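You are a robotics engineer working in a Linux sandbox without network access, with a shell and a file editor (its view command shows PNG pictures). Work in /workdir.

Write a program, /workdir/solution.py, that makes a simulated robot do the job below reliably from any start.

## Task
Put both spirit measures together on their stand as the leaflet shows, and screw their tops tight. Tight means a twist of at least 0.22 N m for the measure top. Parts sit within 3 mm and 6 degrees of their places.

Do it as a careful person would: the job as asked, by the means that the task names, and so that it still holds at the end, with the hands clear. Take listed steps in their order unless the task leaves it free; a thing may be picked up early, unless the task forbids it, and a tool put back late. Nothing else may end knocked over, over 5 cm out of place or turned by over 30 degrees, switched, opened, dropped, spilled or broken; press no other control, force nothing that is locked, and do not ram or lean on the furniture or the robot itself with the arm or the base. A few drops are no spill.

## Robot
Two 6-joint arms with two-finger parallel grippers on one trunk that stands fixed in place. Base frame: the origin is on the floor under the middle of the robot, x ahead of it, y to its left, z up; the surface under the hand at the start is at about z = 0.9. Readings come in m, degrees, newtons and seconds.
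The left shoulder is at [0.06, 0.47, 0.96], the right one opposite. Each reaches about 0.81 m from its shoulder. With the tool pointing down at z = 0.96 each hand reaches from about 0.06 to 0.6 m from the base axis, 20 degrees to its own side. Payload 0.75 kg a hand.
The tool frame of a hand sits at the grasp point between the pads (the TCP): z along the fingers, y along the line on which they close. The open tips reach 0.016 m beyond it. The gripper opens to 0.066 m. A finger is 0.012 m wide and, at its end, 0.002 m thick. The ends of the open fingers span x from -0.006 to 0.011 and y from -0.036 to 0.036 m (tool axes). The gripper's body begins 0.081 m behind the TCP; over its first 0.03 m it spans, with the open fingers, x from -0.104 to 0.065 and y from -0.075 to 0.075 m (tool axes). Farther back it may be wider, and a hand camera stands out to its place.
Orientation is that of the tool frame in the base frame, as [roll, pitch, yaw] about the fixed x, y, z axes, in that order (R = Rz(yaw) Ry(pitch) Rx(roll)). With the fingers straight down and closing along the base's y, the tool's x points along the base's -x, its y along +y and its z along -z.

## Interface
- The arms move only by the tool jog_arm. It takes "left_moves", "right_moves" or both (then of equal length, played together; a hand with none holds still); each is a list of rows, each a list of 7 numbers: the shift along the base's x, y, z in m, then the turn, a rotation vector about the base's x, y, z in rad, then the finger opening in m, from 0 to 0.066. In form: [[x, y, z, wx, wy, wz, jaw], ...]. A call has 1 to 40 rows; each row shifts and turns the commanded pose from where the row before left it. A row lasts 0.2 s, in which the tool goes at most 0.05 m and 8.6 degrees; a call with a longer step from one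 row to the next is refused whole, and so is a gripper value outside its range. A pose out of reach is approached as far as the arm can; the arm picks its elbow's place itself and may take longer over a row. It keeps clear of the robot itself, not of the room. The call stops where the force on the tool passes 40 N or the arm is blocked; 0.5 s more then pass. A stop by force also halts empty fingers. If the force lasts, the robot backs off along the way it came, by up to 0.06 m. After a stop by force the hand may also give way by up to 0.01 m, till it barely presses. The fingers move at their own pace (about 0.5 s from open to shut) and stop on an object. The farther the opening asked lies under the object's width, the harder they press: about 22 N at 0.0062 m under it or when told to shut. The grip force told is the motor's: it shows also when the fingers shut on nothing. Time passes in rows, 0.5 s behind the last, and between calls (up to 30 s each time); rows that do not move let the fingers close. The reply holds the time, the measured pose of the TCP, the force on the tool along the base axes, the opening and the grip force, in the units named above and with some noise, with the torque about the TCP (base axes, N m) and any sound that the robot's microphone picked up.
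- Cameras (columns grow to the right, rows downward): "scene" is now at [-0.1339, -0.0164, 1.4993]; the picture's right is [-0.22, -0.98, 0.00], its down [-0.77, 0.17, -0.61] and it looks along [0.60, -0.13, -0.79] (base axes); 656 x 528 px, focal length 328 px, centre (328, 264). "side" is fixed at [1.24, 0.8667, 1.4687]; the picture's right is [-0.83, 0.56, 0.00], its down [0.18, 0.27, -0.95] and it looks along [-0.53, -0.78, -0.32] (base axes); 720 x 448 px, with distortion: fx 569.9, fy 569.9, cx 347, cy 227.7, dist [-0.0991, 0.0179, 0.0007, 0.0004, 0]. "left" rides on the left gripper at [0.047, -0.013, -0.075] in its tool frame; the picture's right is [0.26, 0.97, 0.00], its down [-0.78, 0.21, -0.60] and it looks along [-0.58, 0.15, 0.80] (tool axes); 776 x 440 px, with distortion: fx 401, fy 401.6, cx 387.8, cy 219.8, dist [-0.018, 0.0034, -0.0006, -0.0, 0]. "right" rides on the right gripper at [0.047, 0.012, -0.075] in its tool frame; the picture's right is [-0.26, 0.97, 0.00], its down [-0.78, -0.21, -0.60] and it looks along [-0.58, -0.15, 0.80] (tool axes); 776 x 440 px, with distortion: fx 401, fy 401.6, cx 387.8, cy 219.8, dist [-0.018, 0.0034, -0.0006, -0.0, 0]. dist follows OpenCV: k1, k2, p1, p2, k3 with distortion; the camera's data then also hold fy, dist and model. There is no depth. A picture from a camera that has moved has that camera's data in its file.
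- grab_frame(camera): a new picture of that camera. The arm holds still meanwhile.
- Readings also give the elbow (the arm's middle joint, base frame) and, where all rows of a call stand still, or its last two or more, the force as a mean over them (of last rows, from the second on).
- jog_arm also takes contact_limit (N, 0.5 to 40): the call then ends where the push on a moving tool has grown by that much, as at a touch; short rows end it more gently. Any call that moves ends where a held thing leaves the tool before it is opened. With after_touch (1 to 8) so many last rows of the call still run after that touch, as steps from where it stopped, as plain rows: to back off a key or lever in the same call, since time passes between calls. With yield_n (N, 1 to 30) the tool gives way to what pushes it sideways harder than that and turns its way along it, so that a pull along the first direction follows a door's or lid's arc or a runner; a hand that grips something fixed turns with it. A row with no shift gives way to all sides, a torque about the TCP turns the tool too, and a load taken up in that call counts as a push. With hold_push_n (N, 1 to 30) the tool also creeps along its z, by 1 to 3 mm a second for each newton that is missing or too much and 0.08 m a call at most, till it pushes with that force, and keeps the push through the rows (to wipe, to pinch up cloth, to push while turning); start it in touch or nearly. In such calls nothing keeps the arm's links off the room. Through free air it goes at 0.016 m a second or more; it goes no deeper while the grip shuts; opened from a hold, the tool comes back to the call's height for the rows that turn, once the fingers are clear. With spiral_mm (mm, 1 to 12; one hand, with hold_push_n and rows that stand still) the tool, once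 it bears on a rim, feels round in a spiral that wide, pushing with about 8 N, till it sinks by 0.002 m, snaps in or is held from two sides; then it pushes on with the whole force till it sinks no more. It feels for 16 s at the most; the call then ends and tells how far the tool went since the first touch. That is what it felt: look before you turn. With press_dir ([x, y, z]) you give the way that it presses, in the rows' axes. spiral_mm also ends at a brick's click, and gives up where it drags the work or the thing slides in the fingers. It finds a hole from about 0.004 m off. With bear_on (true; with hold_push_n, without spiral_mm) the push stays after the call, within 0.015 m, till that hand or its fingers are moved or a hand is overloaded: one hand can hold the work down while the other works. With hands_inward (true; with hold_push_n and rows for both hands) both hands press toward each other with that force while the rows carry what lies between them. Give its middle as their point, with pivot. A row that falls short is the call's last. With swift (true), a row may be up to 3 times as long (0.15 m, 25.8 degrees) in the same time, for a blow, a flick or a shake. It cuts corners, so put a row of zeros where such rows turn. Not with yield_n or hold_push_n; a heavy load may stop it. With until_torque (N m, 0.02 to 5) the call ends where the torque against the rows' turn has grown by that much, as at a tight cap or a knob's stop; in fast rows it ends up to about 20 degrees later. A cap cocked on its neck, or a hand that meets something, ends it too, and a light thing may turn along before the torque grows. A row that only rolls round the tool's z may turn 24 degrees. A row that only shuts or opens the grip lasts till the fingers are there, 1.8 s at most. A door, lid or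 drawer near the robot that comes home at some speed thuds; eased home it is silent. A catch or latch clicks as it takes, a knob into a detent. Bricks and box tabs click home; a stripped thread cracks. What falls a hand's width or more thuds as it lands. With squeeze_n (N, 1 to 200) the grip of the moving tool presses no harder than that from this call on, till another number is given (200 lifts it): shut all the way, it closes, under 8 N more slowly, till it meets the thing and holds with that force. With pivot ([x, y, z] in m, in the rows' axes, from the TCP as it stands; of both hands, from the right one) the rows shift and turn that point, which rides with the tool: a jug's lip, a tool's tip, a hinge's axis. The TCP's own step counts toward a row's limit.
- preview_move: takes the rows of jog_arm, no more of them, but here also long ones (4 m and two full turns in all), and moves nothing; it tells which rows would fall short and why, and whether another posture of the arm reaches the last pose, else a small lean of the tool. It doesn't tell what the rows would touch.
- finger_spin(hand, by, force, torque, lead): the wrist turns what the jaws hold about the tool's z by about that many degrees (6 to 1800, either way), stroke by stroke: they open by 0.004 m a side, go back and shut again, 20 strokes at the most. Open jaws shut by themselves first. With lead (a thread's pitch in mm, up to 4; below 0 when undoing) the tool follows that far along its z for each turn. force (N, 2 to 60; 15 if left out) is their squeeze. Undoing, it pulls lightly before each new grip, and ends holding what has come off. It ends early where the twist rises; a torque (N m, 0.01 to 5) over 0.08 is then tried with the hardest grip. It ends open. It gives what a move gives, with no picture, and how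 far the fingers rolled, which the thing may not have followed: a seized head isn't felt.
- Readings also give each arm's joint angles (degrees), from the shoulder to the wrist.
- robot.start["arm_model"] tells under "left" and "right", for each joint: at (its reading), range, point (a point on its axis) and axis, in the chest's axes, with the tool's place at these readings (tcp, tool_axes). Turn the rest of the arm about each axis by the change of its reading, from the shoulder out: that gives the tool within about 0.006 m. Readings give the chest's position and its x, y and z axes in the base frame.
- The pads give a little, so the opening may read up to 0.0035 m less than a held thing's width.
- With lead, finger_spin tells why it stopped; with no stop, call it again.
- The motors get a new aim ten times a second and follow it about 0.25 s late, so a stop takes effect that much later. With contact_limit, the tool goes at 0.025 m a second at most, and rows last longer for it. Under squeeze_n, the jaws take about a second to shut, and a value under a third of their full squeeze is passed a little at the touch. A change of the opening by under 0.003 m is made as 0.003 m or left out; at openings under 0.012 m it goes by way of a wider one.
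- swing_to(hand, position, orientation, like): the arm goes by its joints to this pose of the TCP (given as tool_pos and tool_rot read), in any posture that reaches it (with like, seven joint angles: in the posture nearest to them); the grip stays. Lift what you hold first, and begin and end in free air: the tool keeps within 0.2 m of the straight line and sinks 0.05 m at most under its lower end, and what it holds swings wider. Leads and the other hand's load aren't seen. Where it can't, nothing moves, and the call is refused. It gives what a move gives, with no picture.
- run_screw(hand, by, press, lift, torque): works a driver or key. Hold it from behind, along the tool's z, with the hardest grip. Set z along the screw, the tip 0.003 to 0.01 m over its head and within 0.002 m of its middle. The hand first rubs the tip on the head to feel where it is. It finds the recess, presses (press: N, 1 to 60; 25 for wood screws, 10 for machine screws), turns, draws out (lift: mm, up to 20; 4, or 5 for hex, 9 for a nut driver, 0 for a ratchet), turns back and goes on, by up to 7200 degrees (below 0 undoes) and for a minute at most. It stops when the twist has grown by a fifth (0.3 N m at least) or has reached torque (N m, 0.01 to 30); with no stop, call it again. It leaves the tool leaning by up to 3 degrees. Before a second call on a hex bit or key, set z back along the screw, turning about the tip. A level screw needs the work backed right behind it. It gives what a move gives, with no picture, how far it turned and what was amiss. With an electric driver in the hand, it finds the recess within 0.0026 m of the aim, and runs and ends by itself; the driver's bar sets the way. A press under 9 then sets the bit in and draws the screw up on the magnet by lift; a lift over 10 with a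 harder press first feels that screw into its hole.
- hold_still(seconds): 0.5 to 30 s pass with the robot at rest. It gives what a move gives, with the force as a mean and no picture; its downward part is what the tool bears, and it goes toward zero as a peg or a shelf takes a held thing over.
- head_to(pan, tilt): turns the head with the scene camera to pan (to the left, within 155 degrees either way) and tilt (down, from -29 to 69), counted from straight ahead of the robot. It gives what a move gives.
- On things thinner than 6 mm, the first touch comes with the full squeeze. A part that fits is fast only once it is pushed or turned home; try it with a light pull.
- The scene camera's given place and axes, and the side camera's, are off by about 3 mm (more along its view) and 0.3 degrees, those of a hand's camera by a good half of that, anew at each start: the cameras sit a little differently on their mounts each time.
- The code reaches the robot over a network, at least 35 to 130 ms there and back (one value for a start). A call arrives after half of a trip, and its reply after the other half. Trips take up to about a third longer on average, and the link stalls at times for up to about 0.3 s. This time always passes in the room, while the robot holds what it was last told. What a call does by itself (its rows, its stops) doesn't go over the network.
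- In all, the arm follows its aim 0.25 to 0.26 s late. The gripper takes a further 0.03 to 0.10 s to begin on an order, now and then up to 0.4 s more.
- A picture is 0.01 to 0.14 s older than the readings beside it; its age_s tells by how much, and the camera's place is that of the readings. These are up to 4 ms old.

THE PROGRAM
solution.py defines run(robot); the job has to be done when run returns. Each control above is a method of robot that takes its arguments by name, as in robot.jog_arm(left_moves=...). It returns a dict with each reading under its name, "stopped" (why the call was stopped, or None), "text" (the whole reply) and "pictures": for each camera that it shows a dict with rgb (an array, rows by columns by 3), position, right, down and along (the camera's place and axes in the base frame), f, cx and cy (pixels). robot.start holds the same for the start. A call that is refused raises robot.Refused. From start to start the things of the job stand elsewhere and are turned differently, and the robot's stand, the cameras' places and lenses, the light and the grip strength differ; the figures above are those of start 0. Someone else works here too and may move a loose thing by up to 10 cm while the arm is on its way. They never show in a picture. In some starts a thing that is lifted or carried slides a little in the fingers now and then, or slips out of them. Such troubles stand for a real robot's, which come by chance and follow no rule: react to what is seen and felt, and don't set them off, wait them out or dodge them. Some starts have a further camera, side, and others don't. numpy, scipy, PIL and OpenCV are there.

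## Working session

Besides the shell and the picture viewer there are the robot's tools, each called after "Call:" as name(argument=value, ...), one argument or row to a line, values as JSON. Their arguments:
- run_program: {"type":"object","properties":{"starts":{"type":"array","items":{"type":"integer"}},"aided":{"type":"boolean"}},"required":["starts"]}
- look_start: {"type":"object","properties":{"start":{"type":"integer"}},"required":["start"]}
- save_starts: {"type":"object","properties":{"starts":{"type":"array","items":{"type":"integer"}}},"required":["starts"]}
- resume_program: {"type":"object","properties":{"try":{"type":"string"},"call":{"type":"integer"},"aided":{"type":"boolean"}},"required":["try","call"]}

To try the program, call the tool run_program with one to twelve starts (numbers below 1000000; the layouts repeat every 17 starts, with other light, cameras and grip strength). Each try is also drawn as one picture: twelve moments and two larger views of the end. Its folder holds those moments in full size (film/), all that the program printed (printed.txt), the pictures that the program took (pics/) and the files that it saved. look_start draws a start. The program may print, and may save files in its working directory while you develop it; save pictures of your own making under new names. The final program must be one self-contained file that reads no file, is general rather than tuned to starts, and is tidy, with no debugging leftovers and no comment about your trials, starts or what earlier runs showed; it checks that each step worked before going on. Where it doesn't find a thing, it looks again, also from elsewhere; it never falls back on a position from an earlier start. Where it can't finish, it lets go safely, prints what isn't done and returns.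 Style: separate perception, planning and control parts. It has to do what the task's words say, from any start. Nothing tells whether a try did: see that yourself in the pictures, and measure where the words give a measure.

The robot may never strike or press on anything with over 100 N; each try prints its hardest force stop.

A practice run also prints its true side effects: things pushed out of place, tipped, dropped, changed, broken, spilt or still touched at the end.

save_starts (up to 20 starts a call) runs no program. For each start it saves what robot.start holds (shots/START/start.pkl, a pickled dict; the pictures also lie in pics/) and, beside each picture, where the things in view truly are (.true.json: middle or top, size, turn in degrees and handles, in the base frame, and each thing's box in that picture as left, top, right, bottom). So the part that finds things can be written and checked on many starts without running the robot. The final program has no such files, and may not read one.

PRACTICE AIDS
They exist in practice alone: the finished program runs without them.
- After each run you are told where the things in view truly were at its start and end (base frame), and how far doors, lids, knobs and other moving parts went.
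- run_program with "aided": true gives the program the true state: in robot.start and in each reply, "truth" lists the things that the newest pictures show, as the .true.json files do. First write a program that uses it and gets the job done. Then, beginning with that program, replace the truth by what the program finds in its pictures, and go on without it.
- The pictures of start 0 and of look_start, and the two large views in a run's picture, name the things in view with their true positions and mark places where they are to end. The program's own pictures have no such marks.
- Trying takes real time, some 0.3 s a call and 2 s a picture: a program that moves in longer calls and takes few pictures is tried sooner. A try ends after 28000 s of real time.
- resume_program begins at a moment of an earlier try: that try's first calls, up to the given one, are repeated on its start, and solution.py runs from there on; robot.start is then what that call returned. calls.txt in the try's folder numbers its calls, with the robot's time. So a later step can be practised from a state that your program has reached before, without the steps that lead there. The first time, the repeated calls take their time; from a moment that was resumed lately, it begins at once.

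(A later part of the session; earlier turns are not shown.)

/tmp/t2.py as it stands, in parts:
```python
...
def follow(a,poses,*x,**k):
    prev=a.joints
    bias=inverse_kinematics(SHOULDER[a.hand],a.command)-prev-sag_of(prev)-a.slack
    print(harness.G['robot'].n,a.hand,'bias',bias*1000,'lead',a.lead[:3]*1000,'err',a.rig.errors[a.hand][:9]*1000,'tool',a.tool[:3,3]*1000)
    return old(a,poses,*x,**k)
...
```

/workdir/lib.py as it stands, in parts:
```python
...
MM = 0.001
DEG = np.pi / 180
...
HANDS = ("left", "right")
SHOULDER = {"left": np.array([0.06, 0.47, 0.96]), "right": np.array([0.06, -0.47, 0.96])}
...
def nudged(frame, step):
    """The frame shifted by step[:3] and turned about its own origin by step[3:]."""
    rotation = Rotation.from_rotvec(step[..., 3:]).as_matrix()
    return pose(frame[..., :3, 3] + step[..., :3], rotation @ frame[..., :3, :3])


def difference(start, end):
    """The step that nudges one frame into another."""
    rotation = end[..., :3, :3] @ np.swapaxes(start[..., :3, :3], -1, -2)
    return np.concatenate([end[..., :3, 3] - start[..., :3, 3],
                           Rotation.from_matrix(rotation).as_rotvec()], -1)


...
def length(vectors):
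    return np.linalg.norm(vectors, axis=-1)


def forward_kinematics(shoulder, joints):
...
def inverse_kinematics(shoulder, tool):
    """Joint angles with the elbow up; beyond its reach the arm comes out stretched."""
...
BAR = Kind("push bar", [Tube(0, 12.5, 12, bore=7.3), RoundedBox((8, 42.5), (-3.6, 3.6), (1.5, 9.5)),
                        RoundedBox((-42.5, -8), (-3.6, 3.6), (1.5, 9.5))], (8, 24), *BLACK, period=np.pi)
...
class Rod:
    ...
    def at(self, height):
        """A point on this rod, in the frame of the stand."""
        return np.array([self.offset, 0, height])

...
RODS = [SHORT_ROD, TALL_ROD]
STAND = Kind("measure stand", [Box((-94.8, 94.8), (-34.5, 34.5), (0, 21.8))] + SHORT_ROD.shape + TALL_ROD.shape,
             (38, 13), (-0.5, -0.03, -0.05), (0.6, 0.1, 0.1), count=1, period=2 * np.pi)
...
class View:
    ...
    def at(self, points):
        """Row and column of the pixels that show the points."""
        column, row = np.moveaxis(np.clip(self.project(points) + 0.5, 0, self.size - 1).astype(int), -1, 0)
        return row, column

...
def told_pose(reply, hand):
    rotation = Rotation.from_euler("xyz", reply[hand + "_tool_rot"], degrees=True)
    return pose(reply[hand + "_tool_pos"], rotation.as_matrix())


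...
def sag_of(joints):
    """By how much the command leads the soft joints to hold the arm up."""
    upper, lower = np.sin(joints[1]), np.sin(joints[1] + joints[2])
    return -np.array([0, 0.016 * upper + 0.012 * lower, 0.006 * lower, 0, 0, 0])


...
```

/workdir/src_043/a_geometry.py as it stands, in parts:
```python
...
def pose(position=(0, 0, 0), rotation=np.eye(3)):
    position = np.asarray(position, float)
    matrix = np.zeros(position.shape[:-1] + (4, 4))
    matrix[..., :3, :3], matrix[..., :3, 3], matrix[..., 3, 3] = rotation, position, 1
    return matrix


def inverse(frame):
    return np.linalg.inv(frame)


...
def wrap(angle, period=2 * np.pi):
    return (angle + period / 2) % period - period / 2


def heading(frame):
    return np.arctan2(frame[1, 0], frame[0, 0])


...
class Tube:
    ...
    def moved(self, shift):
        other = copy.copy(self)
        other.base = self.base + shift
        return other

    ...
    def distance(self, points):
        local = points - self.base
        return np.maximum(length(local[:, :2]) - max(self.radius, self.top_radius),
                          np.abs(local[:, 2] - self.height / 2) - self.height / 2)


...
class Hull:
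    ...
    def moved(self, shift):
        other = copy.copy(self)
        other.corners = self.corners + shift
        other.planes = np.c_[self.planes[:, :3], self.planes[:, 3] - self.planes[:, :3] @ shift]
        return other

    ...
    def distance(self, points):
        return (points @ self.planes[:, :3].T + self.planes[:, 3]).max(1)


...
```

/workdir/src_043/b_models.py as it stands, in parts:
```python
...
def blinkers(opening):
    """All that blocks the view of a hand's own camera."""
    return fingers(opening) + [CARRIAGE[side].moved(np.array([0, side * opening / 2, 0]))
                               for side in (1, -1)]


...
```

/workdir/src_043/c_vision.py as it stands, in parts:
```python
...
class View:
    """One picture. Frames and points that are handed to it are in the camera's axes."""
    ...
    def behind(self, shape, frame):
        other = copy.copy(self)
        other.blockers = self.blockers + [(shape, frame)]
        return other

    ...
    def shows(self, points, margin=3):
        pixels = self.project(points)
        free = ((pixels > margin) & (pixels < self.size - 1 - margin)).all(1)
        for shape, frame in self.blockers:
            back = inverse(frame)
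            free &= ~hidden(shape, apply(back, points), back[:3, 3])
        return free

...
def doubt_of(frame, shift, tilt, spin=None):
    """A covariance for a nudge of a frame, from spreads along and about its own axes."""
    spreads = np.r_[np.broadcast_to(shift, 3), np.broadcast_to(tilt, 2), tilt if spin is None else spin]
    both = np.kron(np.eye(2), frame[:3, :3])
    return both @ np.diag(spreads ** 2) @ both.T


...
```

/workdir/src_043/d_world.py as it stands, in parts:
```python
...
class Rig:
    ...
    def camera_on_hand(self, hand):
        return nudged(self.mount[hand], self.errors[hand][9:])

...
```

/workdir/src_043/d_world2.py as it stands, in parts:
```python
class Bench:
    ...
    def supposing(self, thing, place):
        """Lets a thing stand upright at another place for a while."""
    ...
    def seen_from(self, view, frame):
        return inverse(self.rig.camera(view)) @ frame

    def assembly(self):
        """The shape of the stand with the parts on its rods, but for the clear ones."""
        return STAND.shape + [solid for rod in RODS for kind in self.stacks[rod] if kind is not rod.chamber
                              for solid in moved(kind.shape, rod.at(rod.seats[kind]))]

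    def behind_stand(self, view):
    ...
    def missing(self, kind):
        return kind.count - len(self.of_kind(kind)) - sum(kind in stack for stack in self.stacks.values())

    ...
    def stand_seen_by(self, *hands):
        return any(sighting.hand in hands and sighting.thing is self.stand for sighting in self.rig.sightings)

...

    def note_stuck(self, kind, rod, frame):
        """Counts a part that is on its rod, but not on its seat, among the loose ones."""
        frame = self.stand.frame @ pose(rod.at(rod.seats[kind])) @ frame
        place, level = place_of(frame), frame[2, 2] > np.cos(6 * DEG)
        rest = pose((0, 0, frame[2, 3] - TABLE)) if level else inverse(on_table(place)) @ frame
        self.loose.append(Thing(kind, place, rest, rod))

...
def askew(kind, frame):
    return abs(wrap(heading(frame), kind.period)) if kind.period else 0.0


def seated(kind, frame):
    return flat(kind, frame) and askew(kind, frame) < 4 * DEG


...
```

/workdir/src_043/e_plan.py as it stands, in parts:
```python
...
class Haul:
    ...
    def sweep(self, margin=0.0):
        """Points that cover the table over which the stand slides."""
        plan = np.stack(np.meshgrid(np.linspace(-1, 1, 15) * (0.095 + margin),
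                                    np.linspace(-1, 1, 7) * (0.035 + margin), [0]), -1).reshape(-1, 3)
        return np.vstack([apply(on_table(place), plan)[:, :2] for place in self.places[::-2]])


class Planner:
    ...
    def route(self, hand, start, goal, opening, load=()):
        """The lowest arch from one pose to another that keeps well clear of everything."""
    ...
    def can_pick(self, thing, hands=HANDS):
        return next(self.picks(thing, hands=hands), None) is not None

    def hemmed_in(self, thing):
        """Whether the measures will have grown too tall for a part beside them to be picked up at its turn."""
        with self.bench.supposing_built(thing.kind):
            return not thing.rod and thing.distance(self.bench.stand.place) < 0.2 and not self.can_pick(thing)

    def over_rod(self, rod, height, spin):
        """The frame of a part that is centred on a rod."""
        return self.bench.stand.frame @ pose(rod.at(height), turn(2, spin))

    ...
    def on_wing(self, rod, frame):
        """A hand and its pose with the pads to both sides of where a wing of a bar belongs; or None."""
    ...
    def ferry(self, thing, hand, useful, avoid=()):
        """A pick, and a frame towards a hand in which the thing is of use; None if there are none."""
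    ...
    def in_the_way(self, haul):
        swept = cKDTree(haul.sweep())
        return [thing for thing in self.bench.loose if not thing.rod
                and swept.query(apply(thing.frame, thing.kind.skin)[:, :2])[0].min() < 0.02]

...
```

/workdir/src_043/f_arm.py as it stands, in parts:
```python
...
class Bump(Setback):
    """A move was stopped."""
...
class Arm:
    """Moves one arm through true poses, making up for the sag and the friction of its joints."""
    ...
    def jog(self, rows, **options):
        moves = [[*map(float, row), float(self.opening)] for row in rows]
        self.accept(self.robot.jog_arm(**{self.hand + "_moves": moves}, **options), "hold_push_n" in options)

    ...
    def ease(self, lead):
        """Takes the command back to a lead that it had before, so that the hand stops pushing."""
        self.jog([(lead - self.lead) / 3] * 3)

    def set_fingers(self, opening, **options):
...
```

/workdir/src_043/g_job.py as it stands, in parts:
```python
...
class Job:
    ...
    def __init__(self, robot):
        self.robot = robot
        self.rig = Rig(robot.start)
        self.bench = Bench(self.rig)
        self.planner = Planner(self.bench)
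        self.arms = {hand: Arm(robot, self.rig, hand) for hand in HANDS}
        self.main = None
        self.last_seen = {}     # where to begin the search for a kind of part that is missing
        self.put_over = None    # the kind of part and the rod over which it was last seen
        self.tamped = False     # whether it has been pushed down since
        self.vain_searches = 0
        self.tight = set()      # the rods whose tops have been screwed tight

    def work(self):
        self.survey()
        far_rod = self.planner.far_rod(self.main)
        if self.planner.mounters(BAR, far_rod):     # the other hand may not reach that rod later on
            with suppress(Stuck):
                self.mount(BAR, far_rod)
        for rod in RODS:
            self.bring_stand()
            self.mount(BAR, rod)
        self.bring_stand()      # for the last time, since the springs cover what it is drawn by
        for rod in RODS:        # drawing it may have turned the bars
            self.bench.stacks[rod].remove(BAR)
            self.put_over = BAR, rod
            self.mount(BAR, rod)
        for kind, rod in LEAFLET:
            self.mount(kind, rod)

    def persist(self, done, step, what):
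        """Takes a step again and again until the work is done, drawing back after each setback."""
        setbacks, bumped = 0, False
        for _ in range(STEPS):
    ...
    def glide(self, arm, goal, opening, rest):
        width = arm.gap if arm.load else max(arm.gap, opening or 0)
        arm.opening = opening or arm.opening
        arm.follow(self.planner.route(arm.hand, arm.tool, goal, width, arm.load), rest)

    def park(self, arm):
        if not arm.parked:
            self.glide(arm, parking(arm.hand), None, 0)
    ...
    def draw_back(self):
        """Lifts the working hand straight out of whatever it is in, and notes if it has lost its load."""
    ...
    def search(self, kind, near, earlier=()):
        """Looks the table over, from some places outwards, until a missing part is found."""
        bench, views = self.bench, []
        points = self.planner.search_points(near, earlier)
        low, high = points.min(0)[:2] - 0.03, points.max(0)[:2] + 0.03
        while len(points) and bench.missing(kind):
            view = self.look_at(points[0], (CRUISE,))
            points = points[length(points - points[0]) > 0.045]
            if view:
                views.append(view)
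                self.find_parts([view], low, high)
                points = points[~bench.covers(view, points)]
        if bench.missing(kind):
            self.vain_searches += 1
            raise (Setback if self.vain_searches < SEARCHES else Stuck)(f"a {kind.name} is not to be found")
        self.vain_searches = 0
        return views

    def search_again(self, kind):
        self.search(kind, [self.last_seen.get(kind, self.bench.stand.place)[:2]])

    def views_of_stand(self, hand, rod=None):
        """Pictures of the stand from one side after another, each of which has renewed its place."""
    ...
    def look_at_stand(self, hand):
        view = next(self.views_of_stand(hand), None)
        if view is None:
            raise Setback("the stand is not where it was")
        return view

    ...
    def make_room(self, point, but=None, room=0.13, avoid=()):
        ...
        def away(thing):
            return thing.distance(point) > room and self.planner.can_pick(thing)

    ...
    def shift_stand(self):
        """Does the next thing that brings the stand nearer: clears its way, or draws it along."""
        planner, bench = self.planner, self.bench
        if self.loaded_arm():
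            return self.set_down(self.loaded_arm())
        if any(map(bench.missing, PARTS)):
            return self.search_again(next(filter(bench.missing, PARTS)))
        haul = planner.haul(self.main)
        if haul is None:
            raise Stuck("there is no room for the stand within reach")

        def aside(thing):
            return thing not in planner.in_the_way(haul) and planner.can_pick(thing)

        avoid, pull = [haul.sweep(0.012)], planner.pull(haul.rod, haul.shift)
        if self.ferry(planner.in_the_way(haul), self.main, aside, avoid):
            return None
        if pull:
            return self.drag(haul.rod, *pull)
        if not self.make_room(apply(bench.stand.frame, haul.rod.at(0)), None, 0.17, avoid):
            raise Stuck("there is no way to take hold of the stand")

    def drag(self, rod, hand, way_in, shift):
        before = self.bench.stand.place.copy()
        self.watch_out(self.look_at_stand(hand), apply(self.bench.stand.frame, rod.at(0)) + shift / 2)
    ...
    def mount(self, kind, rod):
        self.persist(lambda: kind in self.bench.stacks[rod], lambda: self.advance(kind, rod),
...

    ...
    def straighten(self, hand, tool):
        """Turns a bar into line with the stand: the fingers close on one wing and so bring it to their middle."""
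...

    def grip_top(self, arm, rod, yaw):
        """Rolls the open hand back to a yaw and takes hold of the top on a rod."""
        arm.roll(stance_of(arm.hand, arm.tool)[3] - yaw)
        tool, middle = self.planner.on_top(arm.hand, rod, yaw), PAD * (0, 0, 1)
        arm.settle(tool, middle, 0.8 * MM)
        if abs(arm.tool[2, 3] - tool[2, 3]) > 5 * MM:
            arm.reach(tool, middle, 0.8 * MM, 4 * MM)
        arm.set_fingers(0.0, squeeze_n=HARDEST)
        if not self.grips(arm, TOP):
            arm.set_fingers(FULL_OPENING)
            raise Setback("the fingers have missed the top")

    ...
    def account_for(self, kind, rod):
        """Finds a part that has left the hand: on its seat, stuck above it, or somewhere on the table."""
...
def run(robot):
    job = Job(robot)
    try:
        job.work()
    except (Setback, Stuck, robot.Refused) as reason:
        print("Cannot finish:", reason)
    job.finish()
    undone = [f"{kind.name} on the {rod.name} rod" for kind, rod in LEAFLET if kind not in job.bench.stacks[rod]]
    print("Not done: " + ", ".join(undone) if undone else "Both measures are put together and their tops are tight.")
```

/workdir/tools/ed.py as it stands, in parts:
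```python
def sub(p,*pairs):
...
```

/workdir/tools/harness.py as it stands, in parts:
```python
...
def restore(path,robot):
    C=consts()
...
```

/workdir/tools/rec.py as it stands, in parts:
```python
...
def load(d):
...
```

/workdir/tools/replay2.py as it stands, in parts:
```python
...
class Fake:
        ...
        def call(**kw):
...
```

```bash
cd /workdir; cat > tools/lead.py <<'E'
"""lead.py DIR [v]: the lead of the summed rows over the reading, call by call."""
import sys,os,pickle; sys.path[:0]=['/workdir','/workdir/tools']
from lib import *
np.set_printoptions(precision=1,suppress=True,linewidth=200)
def recs(d):
    with open(d+'/rec.pkl','rb') as f:
        while True:
            try: yield pickle.load(f)
            except (EOFError,pickle.UnpicklingError): return
for d in [a for a in sys.argv[1:] if a!='v']:
    cmd={};last={};worst={h:0 for h in HANDS};jumps=[]
    def restart(r,h):
        q=inverse_kinematics(SHOULDER[h],told_pose(r,h));cmd[h]=forward_kinematics(SHOULDER[h],q+sag_of(q))
    for i,(n,k,r) in enumerate(recs(d)):
        if n=='start':
            for h in HANDS: restart(r,h);last[h]=np.zeros(3)
        if n!='jog_arm' or isinstance(r,str): continue
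        h='left' if 'left_moves' in k else 'right'
        for row in k[h+'_moves']: cmd[h]=nudged(cmd[h],np.array(row[:6]))
        if r['stopped'] or 'hold_push_n' in k: restart(r,h)
        lead=difference(told_pose(r,h),cmd[h]);worst[h]=max(worst[h],length(lead[:2])*1000)
        if 'v' in sys.argv: print(i,h,len(k[h+'_moves']),lead[:3]*1000,lead[3:]/DEG,np.array(r[h+'_tool_pos'])*1000,[l[:150] for l in r['text'].split('\n') if not l.startswith(('left_','right_','chest','head','clock','right joints','left joints'))])
    print(d,{h:round(w) for h,w in worst.items()})
E
python tools/lead.py runs/043_start1*; python tools/lead.py runs/043_start173 v | head -60 | cut -c1-330
```

```text
runs/043_start168 {'left': 34, 'right': 20}
runs/043_start169 {'left': 6, 'right': 19}
runs/043_start170 {'left': 7, 'right': 12}
runs/043_start171 {'left': 37, 'right': 16}
runs/043_start172 {'left': 6, 'right': 16}
runs/043_start173 {'left': 39, 'right': 31}
runs/043_start174 {'left': 8, 'right': 19}
runs/043_start175 {'left': 7, 'right': 21}
runs/043_start176 {'left': 13, 'right': 17}
runs/043_start177 {'left': 8, 'right': 15}
runs/043_start178 {'left': 7, 'right': 19}
runs/043_start179 {'left': 6, 'right': 15}
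1 left 23 [-4.   0.8  5. ] [-0.2 -1.  -0.1] [ 259.1  470.2 1149.2] []
2 right 22 [-5.7 -1.3  4.6] [ 0.1 -1.2 -0.2] [ 260.8 -469.7 1149.6] []
5 left 22 [ 0.4 -1.4  9. ] [-0.7 -0.8 -0.5] [ 481.2  166.9 1107.5] []
7 left 12 [-0.5  0.5  8.9] [-0.8 -0.8  0. ] [ 413.3  110.1 1109.5] []
9 left 7 [-2.2  3.7 15.7] [-1.6 -1.5 -0.1] [ 345.3  169.4 1109.5] []
11 left 11 [1.7 2.  9.7] [-0.6 -0.9 -0.4] [ 504.5  201.1 1109.9] []
13 left 10 [-4.2  2.5 19. ] [-0.8 -2.3 -0.2] [ 507.8  350.4 1109.9] []
15 left 10 [-4.5  0.6 17.6] [ 0.2 -2.3 -0.1] [ 505.5  500.2 1110.5] []
17 left 10 [-4.5  0.2  7.7] [ 0.1 -1.   0. ] [ 346.   499.8 1111.9] []
19 left 7 [-2.5 -1.1  8.6] [-0.2 -1.7 -0.1] [ 258.3  471.1 1150.4] []
20 right 25 [-1.5  0.5  7.9] [ 1.  -0.6  0.1] [ 429.7  -89.  1110.7] []
22 right 12 [-0.9 -0.4  6.3] [ 0.9 -0.6 -0.3] [ 355.4  -67.1 1110.8] []
24 right 8 [-2.3 -4.9 16.8] [ 1.8 -1.6 -0.1] [ 346.  -170.7 1104.8] []
26 right 11 [ 0.7 -1.2  7. ] [ 0.6 -0.9  0.1] [ 503.5 -200.4 1114.4] []
28 right 10 [-5.8 -3.6 21.1] [ 0.9 -2.6 -0.1] [ 507.7 -348.8 1104.1] []
30 right 10 [-6.7 -0.5 19. ] [-0.  -2.6  0.1] [ 505.5 -500.6 1110.8] []
32 right 10 [-4.7 -0.   7.6] [ 0.  -1.3  0.3] [ 344.  -499.5 1111.8] []
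34 right 6 [-3.4 -0.9  9.7] [ 0.2 -2.   0.1] [ 270.2 -473.1 1149.1] []
35 left 14 [ 0.1 -1.7  1.7] [-0.4 -0.7 -0.4] [ 385.3  351.5 1046.8] []
37 left 11 [-3.  -0.1  9. ] [-0.1 -1.7 -0. ] [ 260.6  466.  1148.8] []
38 right 19 [1.8 2.7 6.3] [ 1.  -0.6  0.1] [ 326.9 -179.4 1053.6] []
40 right 17 [-3.7 -1.1  8.6] [-0.1 -1.8 -0.2] [ 270.5 -473.  1150.4] []
41 left 21 [ 0.  -1.9  2.6] [-0.3 -0.4 -0.3] [342.4 193.  994.2] []
43 left 8 [ 4.  -3.5  8.7] [-0.9 -0.9 -0.1] [425.4 124.9 945.5] []
45 left 4 [-0.8 -2.3  4.5] [-0.5 -0.5 -0.5] [426.  123.6 925.8] []
46 left 4 [ 0.8 -0.3  4.1] [-0.4 -0.4 -0. ] [425.8 124.4 920.6] []
47 left 2 [ 1.2 -1.1  5.8] [-0.5 -0.5  0.1] [425.4 125.2 918.9] []
48 left 4 [ 2.9 -3.2 26.2] [-2.1 -2.1 -0.1] [424.8 125.6 952.7] []
50 left 12 [-0.2  0.6 19.4] [-1.1 -2.2 -0.2] [ 434.3  250.6 1061.7] []
52 left 18 [-1.6  1.2 22.6] [-1.5 -1.8 -0.1] [ 553.1  121.8 1055.1] []
53 left 3 [-4.6  0.8 29.7] [-1.9 -2.5 -0. ] [ 550.   120.9 1055.9] []
54 left 4 [-2.2  3.3 29.5] [-1.5 -2.5 -0.2] [ 551.7  122.8 1051.1] []
55 left 2 [-3.   2.1 30.2] [-1.7 -2.3 -0. ] [ 551.8  122.7 1050.8] []
56 left 2 [-3.7  1.5 29.7] [-1.5 -2.4 -0.3] [ 551.5  123.  1050.9] []
57 left 2 [-2.8  0.5 30.3] [-1.7 -2.6 -0.3] [ 551.1  123.1 1051.2] []
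58 left 2 [-2.2 -0.  30.4] [-1.9 -2.8 -0.2] [ 550.9  122.9 1051.7] []
59 left 2 [-3.4  0.5 29.7] [-1.8 -2.5 -0.3] [ 552.6  121.8 1053.1] []
60 left 8 [-3.3  0.6 26.2] [-1.6 -2.1 -0.2] [ 553.3  121.5 1041.1] []
61 left 8 [-0.2 -2.   5. ] [-0.4 -0.4 -0.4] [549.8 120.6 986.3] []
62 left 2 [ 0.6 -1.4  6.2] [-0.5 -0.6 -0.2] [550.9 122.5 984.6] []
63 left 5 [ 1.3 -0.8  5.4] [-0.8 -0.5 -0.2] [552.9 124.7 977.9] []
64 left 2 [-0.1 -0.7  6.4] [-0.7 -0.2 -0.3] [552.5 123.2 976.9] []
65 left 7 [-0.4 -0.3  0.3] [-0.1  0.  -0.1] [553.8 122.7 970.5] []
66 left 2 [ 1.  -0.6 15.5] [-0.8 -1.4  0. ] [552.2 124.5 961.9] ['the left tool went since the first touch: [-0.0017, 0.0018, -0.0086]', 'stopped in row 2 (left hand): it sank and bears again, or is held from two sides; the commanded pose is now the measured one']
67 left 5 [ 0.3 -0.5  1.7] [-0.  -0.3  0. ] [552.4 124.9 945.2] []
68 left 2 [ 0.2 -0.2  1.9] [ 0.1 -0.1  0.3] [552.5 124.6 945. ] []
69 left 9 [-0.1  0.7 18.7] [-1.1 -1.7  0.1] [ 552.4  123.3 1050.3] []
70 left 2 [-3.1  3.3 29.4] [-1.5 -2.6 -0.3] [ 552.5  123.5 1057.7] []
71 left 10 [-5.3  3.8 18.7] [-1.2 -1.7  0.2] [ 439.4  177.8 1112.3] []
73 left 19 [-3.8  1.7  3.5] [-0.1 -0.8  0.1] [ 260.1  464.  1151.9] []
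74 right 24 [ 0.9  3.5 10.3] [ 1.  -1.6  0.4] [ 549.4 -192.2 1001.9] []
76 right 6 [-0.1  1.7 10.9] [ 0.8 -1.3  0. ] [ 594.5 -163.8 1028. ] []
78 right 10 [ 1.3 -0.4  5.4] [ 0.6 -0.8 -0.4] [ 594.5 -165.7  954.7] []
79 right 5 [0.6 2.8 9.2] [ 0.9 -1.2  0.1] [ 592.7 -163.4  943.6] []
80 right 2 [0.5 1.7 8.8] [ 0.5 -1.3  0.1] [ 594.5 -163.1  944.8] []
81 right 3 [ 2.  -0.1 32.1] [ 1.8 -3.   0.1] [ 595.4 -164.2  946.8] []
82 right 2 [ 2.3  0.3 31.1] [ 1.9 -3.   0. ] [ 594.  -164.3  947.2] []
83 right 2 [ 2.   0.3 29.9] [ 1.8 -2.9  0. ] [ 594.3 -164.3  948.4] []
84 right 4 [ 0.  -0.9 39.1] [ 2.2 -3.6 -0.3] [ 595.4 -164.4  974.1] []
85 right 2 [-2.9  1.4 34.7] [ 1.7 -3.1  0.2] [ 595.7 -164.9  987.8] []Traceback (most recent call last):
  File "/workdir/tools/lead.py", line 22, in <module>
    if 'v' in sys.argv: print(i,h,len(k[h+'_moves']),lead[:3]*1000,lead[3:]/DEG,np.array(r[h+'_tool_pos'])*1000,[l[:150] for l in r['text'].split('\n') if not l.startswith(('left_','right_','chest','head','clock','right joints','left joints'))])
                        ~~~~~^^^^^^^^^^^^^^^^^^^^^^^^^^^^^^^^^^^^^^^^^^^^^^^^^^^^^^^^^^^^^^^^^^^^^^^^^^^^^^^^^^^^^^^^^^^^^^^^^^^^^^^^^^^^^^^^^^^^^^^^^^^^^^^^^^^^^^^^^^^^^^^^^^^^^^^^^^^^^^^^^^^^^^^^^^^^^^^^^^^^^^^^^^^^^^^^^^^^^^^^^^^^^^^^^^^^^^^^
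BrokenPipeError: [Errno 32] Broken pipe
```

```bash
cd /workdir; python tools/lead.py runs/043_start173 v > /tmp/l.txt; awk '$1>=153 && $1<=240' /tmp/l.txt | cut -c1-200
```

```text
153 right 6 [ 0.6 -1.3  4.3] [-0.5 -0.8  0.1] [ 563.2 -433.   927.8] []
154 right 4 [-0.5 -1.   1.9] [-0.2 -0.4 -0. ] [ 564.3 -433.   925.6] []
155 right 2 [-0.7 -2.9  1.7] [-0.2 -0.4 -0.5] [ 564.5 -431.1  925.8] []
156 right 5 [ 1.7  0.2 28.9] [ 0.4 -3.6 -0. ] [ 563.9 -436.5  965.9] []
157 right 2 [ 1.8  1.7 28.9] [ 0.4 -3.7  0.2] [ 565.1 -431.3  974.6] []
158 right 18 [-5.2 -0.1 11. ] [ 0.2 -2.1 -0. ] [ 270.5 -476.  1149.3] []
159 left 22 [ 0.8 -1.   8.7] [-0.8 -1.  -0.1] [ 449.2  156.8 1105.5] []
161 left 9 [ 1.3 -1.   3.7] [-0.  -0.6  0. ] [ 502.4  138.3 1010. ] []
162 left 14 [ 3.1 -0.5  9.8] [-0.6 -0.9 -0.4] [551.8 121.7 958.1] []
163 left 2 [ 3.  -0.2  9.9] [-0.5 -1.  -0. ] [551.9 121.4 958. ] []
164 left 14 [-11.1 -20.6  14.1] [-1.9 -0.8 -2. ] [574.7  49.4 956.5] []
165 left 5 [-19.3 -27.2  15.7] [-2.4 -0.8 -2.7] [571.9  37.7 957. ] []
166 left 4 [-25.1 -29.5  31.8] [-3.5 -1.2 -3. ] [567.7  35.9 956.6] []
167 left 3 [ 2.7 -0.5  9.8] [-0.6 -1.  -0.1] [568.   36.2 956.7] []
168 left 2 [ 2.6 -0.7  9.7] [-0.8 -0.9 -0.2] [568.1  36.4 956.8] []
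169 left 8 [-0.9 -1.2 35.6] [-2.5 -2.7 -0.5] [522.5  57.1 982.5] []
170 left 28 [-3.9  0.9  5.2] [ 0.  -0.8 -0.1] [ 283.2  477.9 1140.6] []
171 right 25 [-1.6  2.3  8.2] [ 0.8 -1.   0. ] [ 465.5 -105.5 1117.1] []
173 right 4 [-0.9  1.   4.6] [ 0.5 -0.7 -0.3] [ 465.5 -101.  1113. ] []
175 right 9 [-0.3 -0.2  8. ] [ 0.7 -1.1 -0.1] [ 538.5  -87.4 1003.2] []
176 right 14 [ 1.8  0.6 12.2] [ 0.7 -1.1 -0.3] [574.7 -54.2 957.7] []
177 right 2 [ 0.6  2.1 12.2] [ 0.9 -1.1 -0.2] [575.9 -55.7 957.7] []
178 right 17 [  3.1 -11.8  20.6] [ 1.1 -1.6 -1.1] [ 509.3 -146.9  956.5] []
179 right 4 [  7.6 -18.4  21. ] [ 0.7 -1.7 -2.3] [ 507.6 -153.2  956. ] []
180 right 4 [ 13.6 -16.2  23.4] [ 1.5 -2.7 -2.6] [ 510.3 -160.1  956.6] []
181 right 3 [ 0.5  1.7 12.2] [ 1.2 -1.3 -0.2] [ 510.4 -159.7  956.6] []
182 right 2 [ 0.7  1.1 12.3] [ 1.  -1.4 -0.2] [ 510.2 -159.1  956.5] []
183 right 8 [ 0.4  0.9 25.7] [ 2.  -2.9 -0.3] [ 468.8 -191.2  991.4] []
184 right 11 [-0.4  0.5  9.1] [ 1.  -1.3 -0.3] [ 411.6 -196.4 1112.4] []
186 right 4 [-4.3 -2.  19.8] [ 1.7 -2.4  0.1] [ 409.7 -195.9 1112.7] []
188 right 14 [0.9 1.5 9. ] [ 0.  -1.3 -0.3] [ 473.2 -128.2 1012.5] []
189 right 14 [3.2 2.1 8.5] [ 0.5 -1.1  0.1] [ 515.1 -152.4  955.8] []
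190 right 2 [2.6 1.  8.5] [ 0.2 -1.3  0. ] [ 515.7 -151.3  955.8] []
191 right 18 [  2.3 -14.3  14.7] [-0.2 -1.3 -1.5] [ 449.6 -236.5  954.2] []
192 right 4 [  4.7 -18.   15. ] [-0.7 -1.5 -2.2] [ 447.7 -249.9  953.8] []
193 right 3 [ 10.2 -14.5   7.8] [-1.2 -1.6 -1.9] [ 450.1 -254.4  953.8] []
194 right 3 [2.2 0.5 8.4] [ 0.3 -1.2  0.1] [ 450.5 -253.9  953.9] []
195 right 2 [1.9 0.8 8.5] [ 0.2 -1.1  0.1] [ 450.8 -254.2  953.8] []
196 right 8 [ 0.2  1.  20.2] [ 1.8 -2.2 -0.1] [ 403.9 -228.5 1004.5] []
197 right 14 [-2.9 -2.  14.4] [ 1.4 -2.2 -0.1] [ 340.6 -291.5 1108.7] []
199 right 4 [-2.2 -3.5 11.4] [ 1.3 -2.   0.1] [ 343.6 -291.1 1113.1] []
201 right 11 [-0.1  1.   3.2] [ 0.  -0.9 -0. ] [ 401.8 -252.1 1007.4] []
202 right 14 [3.1 2.1 7.4] [ 0.2 -1.3 -0.3] [ 445.6 -255.5  956. ] []
203 right 2 [ 3.2 -0.1  7.5] [ 0.1 -1.1 -0.4] [ 445.5 -253.3  955.9] []
204 right 6 [  3.3 -13.3  13.8] [ 0.4 -1.8 -1.9] [ 436.5 -272.6  956.6] []
205 right 4 [  6.6 -19.1   3.4] [-0.8 -0.9 -2.7] [ 438.7 -278.6  955.8] []
206 right 3 [  7.7 -13.8   6.2] [-0.7 -1.2 -2. ] [ 443.7 -288.9  955.9] []
207 right 3 [ 2.7 -0.1  7.3] [ 0.3 -1.2 -0.3] [ 444.2 -288.9  956.1] []
208 right 2 [1.6 0.4 7.1] [ 0.3 -1.1 -0.2] [ 445.3 -289.4  956.3] []
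209 right 8 [ 0.4 -0.5 18.1] [ 1.1 -2.3 -0.3] [ 394.6 -282.8 1007.1] []
210 right 12 [-2.3 -2.6 15. ] [ 1.4 -1.9  0. ] [ 329.  -321.7 1108.1] []
212 right 10 [-3.7 -0.4  7.6] [ 0.1 -2.  -0. ] [ 245.1 -465.5 1148.9] []
213 left 16 [0.6 0.3 2.8] [ 0.2 -0.3  0.1] [478.9 420.5 998.9] []
215 left 8 [4.6 1.4 9.7] [-0.2 -1.2 -0.3] [579.9 418.6 955.2] []
217 left 6 [0.6 1.5 3.5] [-0.  -0.4 -0.1] [578.2 426.3 927.9] []
218 left 2 [0.1 1.4 4.3] [ 0.1 -0.1 -0.3] [575.1 424.9 924.6] []
219 left 4 [ 0.6 -0.   4. ] [ 0.  -0.8 -0.1] [575.6 424.5 920.8] []
220 left 2 [0.8 1.6 4.9] [ 0.1 -0.5 -0.2] [575.4 422.9 919.9] []
221 left 4 [ 3.3  1.3 26.5] [-0.2 -3.1  0.1] [572.4 420.4 951. ] []
223 left 23 [ 0.  -1.6 12.1] [-1.1 -1.  -0.2] [513.8  -3.9 973.6] []
225 left 8 [ 0.9 -2.  12.6] [-0.8 -0.9 -0.3] [525.9 -18.5 925.5] []
226 left 4 [-0.1 -1.5  8.2] [-0.8 -0.9 -0.3] [526.4 -18.7 919.9] []
227 left 2 [ 0.4 -1.5  9.3] [-1.1 -1.1 -0.3] [525.9 -18.7 918.8] []
228 left 3 [ 0.7 -1.4 42.6] [-2.7 -2.5 -0.1] [524.3 -17.8 932.6] []
229 left 2 [ 1.5 -0.9 21.1] [-1.3 -1.4  0.1] [524.5 -19.1 946.4] []
230 left 33 [-3.8  1.   5.2] [ 0.  -1.1 -0. ] [ 285.1  476.2 1153.8] []
231 right 31 [-20.   23.2 -14.6] [-0.1  1.   2.3] [ 488.6  -30.8 1019.7] []
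233 right 2 [-20.   23.1 -14.6] [-0.1  1.   2.3] [ 488.6  -30.7 1019.7] []
234 right 8 [-0.8  1.3  9.9] [ 0.7 -1.  -0.1] [ 476.7  -13.4 1073.8] []
235 right 4 [-3.1 -6.  33.7] [ 2.5 -2.6 -0.3] [ 487.7  -31.  1088.6] []
236 right 2 [-4.2 -6.4 36.2] [ 2.9 -2.5 -0.5] [ 490.4  -33.5 1098.5] []
237 right 13 [-4.  -5.  14.8] [ 1.5 -1.6 -0.2] [ 348.5 -170.9 1099.3] []
239 right 11 [2.7 1.7 8.1] [ 1.5 -1.2 -0.2] [ 427.4 -160.8 1050.4] []
```

```bash
cd /workdir
python - <<'E'
import sys; sys.path.insert(0,'tools')
from ed import sub
sub('src/f_arm.py',('''        self.jog([(lead - self.lead) / 3] * 3)
''','''        step = lead - self.lead
        self.command = nudged(self.command, step)
        self.jog([step / 3] * 3)
'''))
sub('src/d_world2.py',('''    def assembly(self):
        """The shape of the stand with the parts on its rods, but for the clear ones."""
        return STAND.shape + [solid for rod in RODS for kind in self.stacks[rod] if kind is not rod.chamber
                              for solid in moved(kind.shape, rod.at(rod.seats[kind]))]
''','''    def assembly(self, but=None):
        """The shape of the stand with the parts on its rods, but for the clear ones."""
        return STAND.shape + [solid for rod in RODS for kind in self.stacks[rod] if kind not in (rod.chamber, but)
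                              for solid in moved(kind.shape, rod.at(rod.seats[kind]))]
'''),
('''    def note_stuck(self''','''    def sight_bar(self, view, rod):
        """The frame of a mounted bar as seen from its seat, or None if too little of it shows."""
        seat = self.seen_from(view, self.stand.frame @ pose(rod.at(rod.seats[BAR])))
        view = view.behind(self.assembly(BAR), self.seen_from(view, self.stand.frame))
        fit = locate(view, BAR.shape, seat, doubt_of(seat, 0.7 * MM, 0.5 * DEG, 15 * DEG), 2000)
        return inverse(seat) @ fit.frame if fit.support > 0.6 * BAR.contrast and fit.share > 0.3 else None

    def note_stuck(self'''))
E
sh tools/build.sh
cat > /tmp/t3.py <<'E'
import sys,os,glob; sys.path[:0]=['/workdir','/workdir/tools']
os.environ['OMP_NUM_THREADS']=os.environ['OPENBLAS_NUM_THREADS']='1'
import harness,lib,pickle; from lib import *
loc=lib.locate;F=[]
def locate(*a,**k): F.append(loc(*a,**k));return F[-1]
lib.locate=locate
for d in sys.argv[1:]:
    cks={int(os.path.basename(c)[1:5]):c for c in glob.glob(d+'/c????.ck')};out={r:[] for r in RODS}
    f=open(d+'/rec.pkl','rb');i=-1
    while True:
        try: n,k,r=pickle.load(f);i+=1
        except EOFError: break
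        if i in cks and n=='grab_frame' and k['camera']!='scene':
            j=harness.restore(cks[i],None);b=j.bench;h=k['camera'];a=j.arms[h]
            v=View(r['pictures'][h],h,a.gap);v.blockers.append((blinkers(a.gap),inverse(j.rig.camera_on_hand(h))))
            for rod in RODS:
                if BAR in b.stacks[rod]:
                    fr=b.sight_bar(v,rod)
                    out[rod].append(f"{len(b.stacks[rod])}:{wrap(heading(fr),np.pi)/DEG:.0f}" if fr is not None else f"{len(b.stacks[rod])}:({F[-1].support:.2f},{F[-1].share:.2f})")
    for rod in RODS: print(d[-3:],rod.name,' '.join(out[rod]),flush=True)
E
(python /tmp/t3.py runs/043_start16* runs/043_start17[0-2] > /tmp/a.txt &  python /tmp/t3.py runs/043_start17[4-8] > /tmp/b.txt; wait); cat /tmp/a.txt /tmp/b.txt
```

```text
168 25 ml 1:1 1:1 2:1 2:1 3:2 3:1 4:1 4:1 5:1 5:1 6:1 6:1 7:1 7:1 8:1
168 50 ml 1:1 1:3 1:2 1:2 1:2 2:2 2:2 3:2 3:2 4:2 4:-1 5:2 5:-1 6:2 6:3 7:2 7:-0
169 25 ml 1:-2 1:-3 1:-3 1:-3 2:-3 2:-3 3:-2 3:-4 4:-5 4:-4 5:-5 5:-3 6:-3 6:-4 7:-4 7:-3 8:-2
169 50 ml 1:-2 1:-2 1:-2 2:-2 2:-2 3:-2 3:-2 4:-2 4:-2 5:-2 5:-2 6:-2 6:-1 7:-2 7:-1
170 25 ml 1:-1 1:-3 1:-3 1:-3 2:-3 2:-3 3:-4 3:-3 4:-4 4:-3 5:-4 5:-3 6:-2 6:-4 7:-3 7:-3 8:-3
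170 50 ml 1:3 1:3 1:3 2:3 2:3 3:3 3:3 4:3 4:3 5:3 5:4 6:3 6:4 7:3 7:3
171 25 ml 1:-1 1:-2 1:-2 1:-2 2:-2 2:-2 3:-2 3:-2 4:-2 4:-2 5:-2 5:-2 6:-2 6:-2 7:-2 7:-2 8:-2
171 50 ml 1:1 1:1 1:1 2:1 2:1 3:1 3:1 4:1 4:1 5:1 5:1 6:1 6:1 7:1 7:1
172 25 ml 1:-0 1:-1 1:-1 1:-1 2:-1 2:-1 3:-1 3:-1 4:-1 4:-1 5:-1 5:-1 6:-1 6:-1 7:-1 7:-1 8:-1
172 50 ml 1:0 1:0 1:0 2:0 2:1 3:0 3:0 4:0 4:1 5:1 5:1 6:0 6:0 7:0 7:0
174 25 ml 1:-0 1:-0 2:-0 2:0 3:0 3:0 4:0 4:0 5:0 5:0 6:-0 6:0 7:0 7:0 8:0
174 50 ml 1:1 1:-1 1:-1 1:-1 1:-1 2:-1 2:-1 3:-1 3:-2 4:-2 4:-2 5:-2 5:-2 6:-2 6:-2 7:-2 7:-2
175 25 ml 1:-0 1:-2 1:-2 1:-2 2:-1 2:-1 3:-4 3:-4 4:-2 4:-4 5:-1 5:-4 6:-2 6:-4 7:-4 7:-4 8:-3
175 50 ml 1:2 1:2 1:2 2:2 2:2 3:2 3:2 4:2 4:2 5:2 5:2 6:2 6:2 7:2 7:2
176 25 ml 1:0 1:-1 1:-1 1:-1 2:-12 2:-12 3:-14 3:-13 4:-13 4:-13 5:-13 5:-13 6:-13 6:-13 7:-13 7:-13 8:-12
176 50 ml 1:1 1:1 1:1 2:1 2:1 3:1 3:1 4:1 4:1 5:1 5:1 6:1 6:2 7:1 7:1
177 25 ml 1:-2 1:-4 1:3 1:3 2:3 2:3 3:2 3:2 4:2 4:2 5:3 5:2 6:3 6:2 7:2 7:2 8:2
177 50 ml 1:-3 1:-3 1:-3 2:-3 2:-3 3:-3 3:-4 4:-4 4:-3 5:-3 5:-3 6:-4 6:-4 7:-3 7:-4
178 25 ml 1:1 1:1 2:1 2:1 3:1 3:1 4:1 4:(0.84,0.25) 5:1 5:1 6:1 6:1 7:1 7:1 8:1
178 50 ml 1:-2 1:-3 1:-2 1:-2 1:-2 2:-2 2:-3 3:-2 3:-4 4:-9 4:-4 5:-2 5:-4 6:-2 6:-4 7:-2 7:-4
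```

```bash
cd /workdir; cut -c1-150 runs/043_start179/log.txt | grep -v "see \|held\|reach\|rim\|let go" | head -50; ls runs/043_start179/*.ck; cat tools/state.py; cat tools/allmock.sh
```

```text
  33    68   discover 14 15 doubt [('cork collar', array([ 404.3, -172.5]))]
  33    68   discover 14 [] doubt [('cork collar', array([ 402.3, -170.1]))]
  35   103   discover 1 ['cork collar'] doubt []
  35   103   cups [array([553.8, 403.9]), array([ 561.1, -196.1])]
  35   103 survey 16 [389.5  25.7 263.5] cpu 81
  35   103 == push bar 25 ml
  35   103 pick push bar left [293.7  23.1] [12.6 20. ]
  47   136   stand 2mm sup 0.73 share 0.25 off 1.9 yaw 0.2
  64   168   stand 2mm sup 0.81 share 0.92 off 1.7 yaw -0.2
  64   168   seat 1.16 [-0.8 -0.  -1.   0.6  0.7 18.4] []
  66   172   stand 2mm sup 0.83 share 0.83 off 0.7 yaw 0.1
  66   172   seat 1.15 [-0.8 -0.2 -0.8  0.3  0.3 18.2] []
  66   172 !! straighten left [-49.6  10. ]
  74   190   stand 2mm sup 0.81 share 0.92 off 0.6 yaw -0.1
  74   190   seat 1.17 [-0.2 -0.3 -0.7  0.8  0.8 -0. ] []
  74   190 == bring
  74   190 pick tall chamber right [ 323.4 -142.4] [ 0. 10.]
  77   202 !! Setback pick_up the part is not where it was
  77   202   draw back
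  79   206 ?? search tall chamber
  81   210   discover 1 [] doubt []
  83   212   discover 1 ['tall chamber'] doubt []
  83   212    found after 2 [(array([270.9, -59.6,   0. ]), [1.0, 0.0])]
  83   212 pick measure top right [ 322.7 -215. ] [ 0. 10.]
  98   238   down [ 440.3 -320.6]
  98   238 pick cork collar right [ 400.9 -168.7] [ 0. 10.]
 113   262   down [ 308.7 -319.4]
 113   262 drag right 50 ml [ -17.1 -118.8    0. ]
 115   267   stand 2mm sup 0.74 share 0.94 off 1.1 yaw 0.1
 125   288   stand 2mm sup 0.82 share 0.99 off 2.9 yaw 1.1
 125   288   dragged [ -18.5 -115.6   -0.7]
 125   288 drag right 50 ml [ 15.8 -68.2   0. ]
 127   290   stand 2mm sup 0.83 share 0.98 off 0.1 yaw 0.0
 137   311   stand 2mm sup 0.78 share 0.95 off 0.6 yaw 0.4
 137   311   dragged [  7.8 -68.7   7.9]
 137   311 == push bar 50 ml
 137   311 pick tall chamber right [271.4 -59.3] [ 0. 10.]
 152   336   down [ 301.2 -128.6]
 152   336 pick tall chamber right [ 301.2 -128.6] [ 0. 10.]
 170   361   down [ 299.2 -128.3]
 170   361 pick tall chamber right [ 299.2 -128.3] [ 0. 10.]
 187   385   down [ 300.2 -128.9]
 187   385 pick tall chamber right [ 300.2 -128.9] [ 0. 10.]
 204   409   down [ 300.1 -129.9]
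 204   409 !! Stuck advance no push bar can be brought to the 50 ml rod
 205   417 end cpu 123
runs/043_start179/c0035.ck
runs/043_start179/c0074.ck
runs/043_start179/c0137.ck
"""state.py DIR/cNNNN: draws the bench of a checkpoint."""
import sys; sys.path[:0]=['/workdir','/workdir/tools']
import harness,plot; from lib import *
def load(p): return harness.restore('/workdir/runs/'+p+'.ck',None)
def picture(j,S=1000):
    plot.S=S;b=j.bench;im=plot.canvas()
    for p in b.bare: cv2.circle(im,plot.px(p),1,(0,200,0),-1)
    for t in b.loose+[b.stand]: plot.draw(im,t.kind.name,t.place[:2],t.place[2])
    return im
if __name__=='__main__': cv2.imwrite('/tmp/m.png',np.vstack([picture(load(p)) for p in sys.argv[1:]]))
# allmock.sh GLOB : whole job on the ideal robot for the first checkpoint of each run
cd /workdir; i=100
for d in $(ls -d $@); do i=$((i+1)); echo "$(basename $d)/$(basename $(ls $d/c*.ck | head -1) .ck) $i 0"; done | xargs -P 2 -L 1 python tools/mock.py 2>&1 | cut -c1-150
```

```bash
cd /workdir; python - <<'E'
import sys; sys.path.insert(0,'tools')
from ed import sub
sub('src/e_plan.py',('''    def over_rod(self''','''    def cornered(self, thing, haul):
        """Whether a part will be hemmed in once the stand has been slid, even a little too far."""
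        place = haul.places[-1]
        astray = np.r_[thing.place[:2] - place[:2], 0] * 0.012 / thing.distance(place)
        with self.bench.supposing(self.bench.stand, place + astray):
            return self.hemmed_in(thing)

    def over_rod(self'''))
sub('src/g_job.py',('''        for kind, rod in LEAFLET:
            self.mount(kind, rod)

''','''        for kind, rod in LEAFLET:
            self.mount(kind, rod)
            if kind is SPRING:
                self.line_up(rod)

'''),
('''        self.tight = set()      # the rods whose tops have been screwed tight
''','''        self.tight = set()      # the rods whose tops have been screwed tight
        self.crooked = set()    # the rods whose bars could not be brought into line
'''),
('''        arm.follow(self.planner.route(arm.hand, arm.tool, goal, width, arm.load), rest)
''','''        arm.follow(self.planner.route(arm.hand, arm.tool, goal, width, arm.load), rest)
        if rest and length(arm.lead[:2]) > 0.02:
            raise Bump("something has held the hand back")
'''),
('''            return thing.distance(point) > room and self.planner.can_pick(thing)''',
'''            return thing.distance(point) > room + 0.01 and self.planner.can_pick(thing)'''),
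('''        if any(map(bench.missing, PARTS)):
            return self.search_again(next(filter(bench.missing, PARTS)))
        haul =''','''        if not bench.stand_seen_by(*HANDS):
            return self.look_at_stand(self.main)
        if any(map(bench.missing, PARTS)):
            return self.search_again(next(filter(bench.missing, PARTS)))
        haul ='''),
('''            return thing not in planner.in_the_way(haul) and planner.can_pick(thing)

        avoid, pull = [haul.sweep(0.012)], planner.pull(haul.rod, haul.shift)
        if self.ferry(planner.in_the_way(haul), self.main, aside, avoid):
            return None
''','''            return thing not in planner.in_the_way(haul) and planner.can_pick(thing)

        def free(thing):
            return aside(thing) and not planner.cornered(thing, haul)

        avoid, pull = [haul.sweep(0.012)], planner.pull(haul.rod, haul.shift)
        cornered = (thing for thing in bench.loose if planner.cornered(thing, haul))
        if (self.ferry(planner.in_the_way(haul), self.main, free, avoid)
                or self.ferry(planner.in_the_way(haul), self.main, aside, avoid)
                or self.ferry(cornered, self.main, free, avoid)):
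            return None
'''),
('''        if bench.missing(kind):
            return self.account_for(kind, rod)
''','''        if bench.missing(kind):
            return self.account_for(kind, rod)
        if not bench.stand_seen_by(*HANDS):
            return self.look_at_stand(self.main)
'''),
('''    def grip_top(self''','''    def line_up(self, rod):
        """Straightens a bar again if the spring has turned it."""
        for _ in range(4):
            try:
                frames = (self.bench.sight_bar(view, rod) for view in self.views_of_stand(self.main, rod))
                frame = next((frame for frame in frames if frame is not None), None)
                if frame is None or askew(BAR, frame) < TRUE_ENOUGH:
                    return self.crooked.discard(rod)
                if askew(BAR, frame) > 6 * DEG:
                    self.crooked.add(rod)
                wing = self.planner.on_wing(rod, frame)
                if wing is None:
                    return None
                self.straighten(*wing)
            except Setback:
                self.draw_back()

    def grip_top(self'''),
('''    undone = [f"{kind.name} on the {rod.name} rod" for kind, rod in LEAFLET if kind not in job.bench.stacks[rod]]
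''','''    undone = [f"{kind.name} on the {rod.name} rod" for kind, rod in LEAFLET if kind not in job.bench.stacks[rod]]
    undone += [f"push bar in line on the {rod.name} rod" for rod in job.crooked]
'''))
sub('src/d_world2.py',('''askew(kind, frame) < 4 * DEG''','''askew(kind, frame) < TRUE_ENOUGH'''))
E
head -12 src/d_world.py; grep -n "^[A-Z_]* = " src/a_geometry.py src/c_vision.py; head -30 src/c_vision.py
```

```text
def on_table(place):
    place = np.asarray(place, float)
    return pose(place * (1, 1, 0) + (0, 0, TABLE), turn(2, place[..., 2]))


def place_of(frame):
    return np.r_[frame[:2, 3], heading(frame)]


def trail(place, rod, shift):
    """The places that the stand goes through when one rod is drawn along: it swings round like a trailer."""
    point, yaw, places = apply(on_table(place), rod.at(0))[:2], place[2], [place]
src/a_geometry.py:22:MM = 0.001
src/a_geometry.py:23:DEG = np.pi / 180
src/a_geometry.py:24:TABLE = 0.9
src/a_geometry.py:25:HANDS = ("left", "right")
src/a_geometry.py:26:SHOULDER = {"left": np.array([0.06, 0.47, 0.96]), "right": np.array([0.06, -0.47, 0.96])}
src/c_vision.py:5:DIRECTIONS = 8
# ======================================================================================
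# Perception
# ======================================================================================

DIRECTIONS = 8


def log_colours(rgb):
    red, green, blue = np.moveaxis(np.log(rgb + np.float32(4)), -1, 0)
    return np.stack([(red + green + blue) / 3, red - green, (red + green) / 2 - blue], -1)


class Picture:
    """Pixels, and the maps that are made from them; only the newest maps are kept."""

    def __init__(self, rgb):
        self.rgb = rgb
        self.size = np.array(rgb.shape[1::-1])

    @lru_cache(maxsize=1)
    def tones(self):
        return cv2.GaussianBlur(np.sqrt(self.rgb.astype(np.float32) + 4) * 16, (0, 0), 0.7)

    @lru_cache(maxsize=2)
    def responses(self, slack):
        """Per edge direction, how well the picture has such an edge within slack pixels."""
        smooth = cv2.GaussianBlur(self.tones(), (0, 0), 0.3 + 0.3 * slack)
        across, down = cv2.Sobel(smooth, -1, 1, 0) / 8, cv2.Sobel(smooth, -1, 0, 1) / 8
        slopes = [cv2.transform(cv2.pow(across * float(np.cos(a)) + down * float(np.sin(a)), 2),
                                np.full((1, 3), 1 / 3)) for a in np.arange(DIRECTIONS) * np.pi / DIRECTIONS]
```

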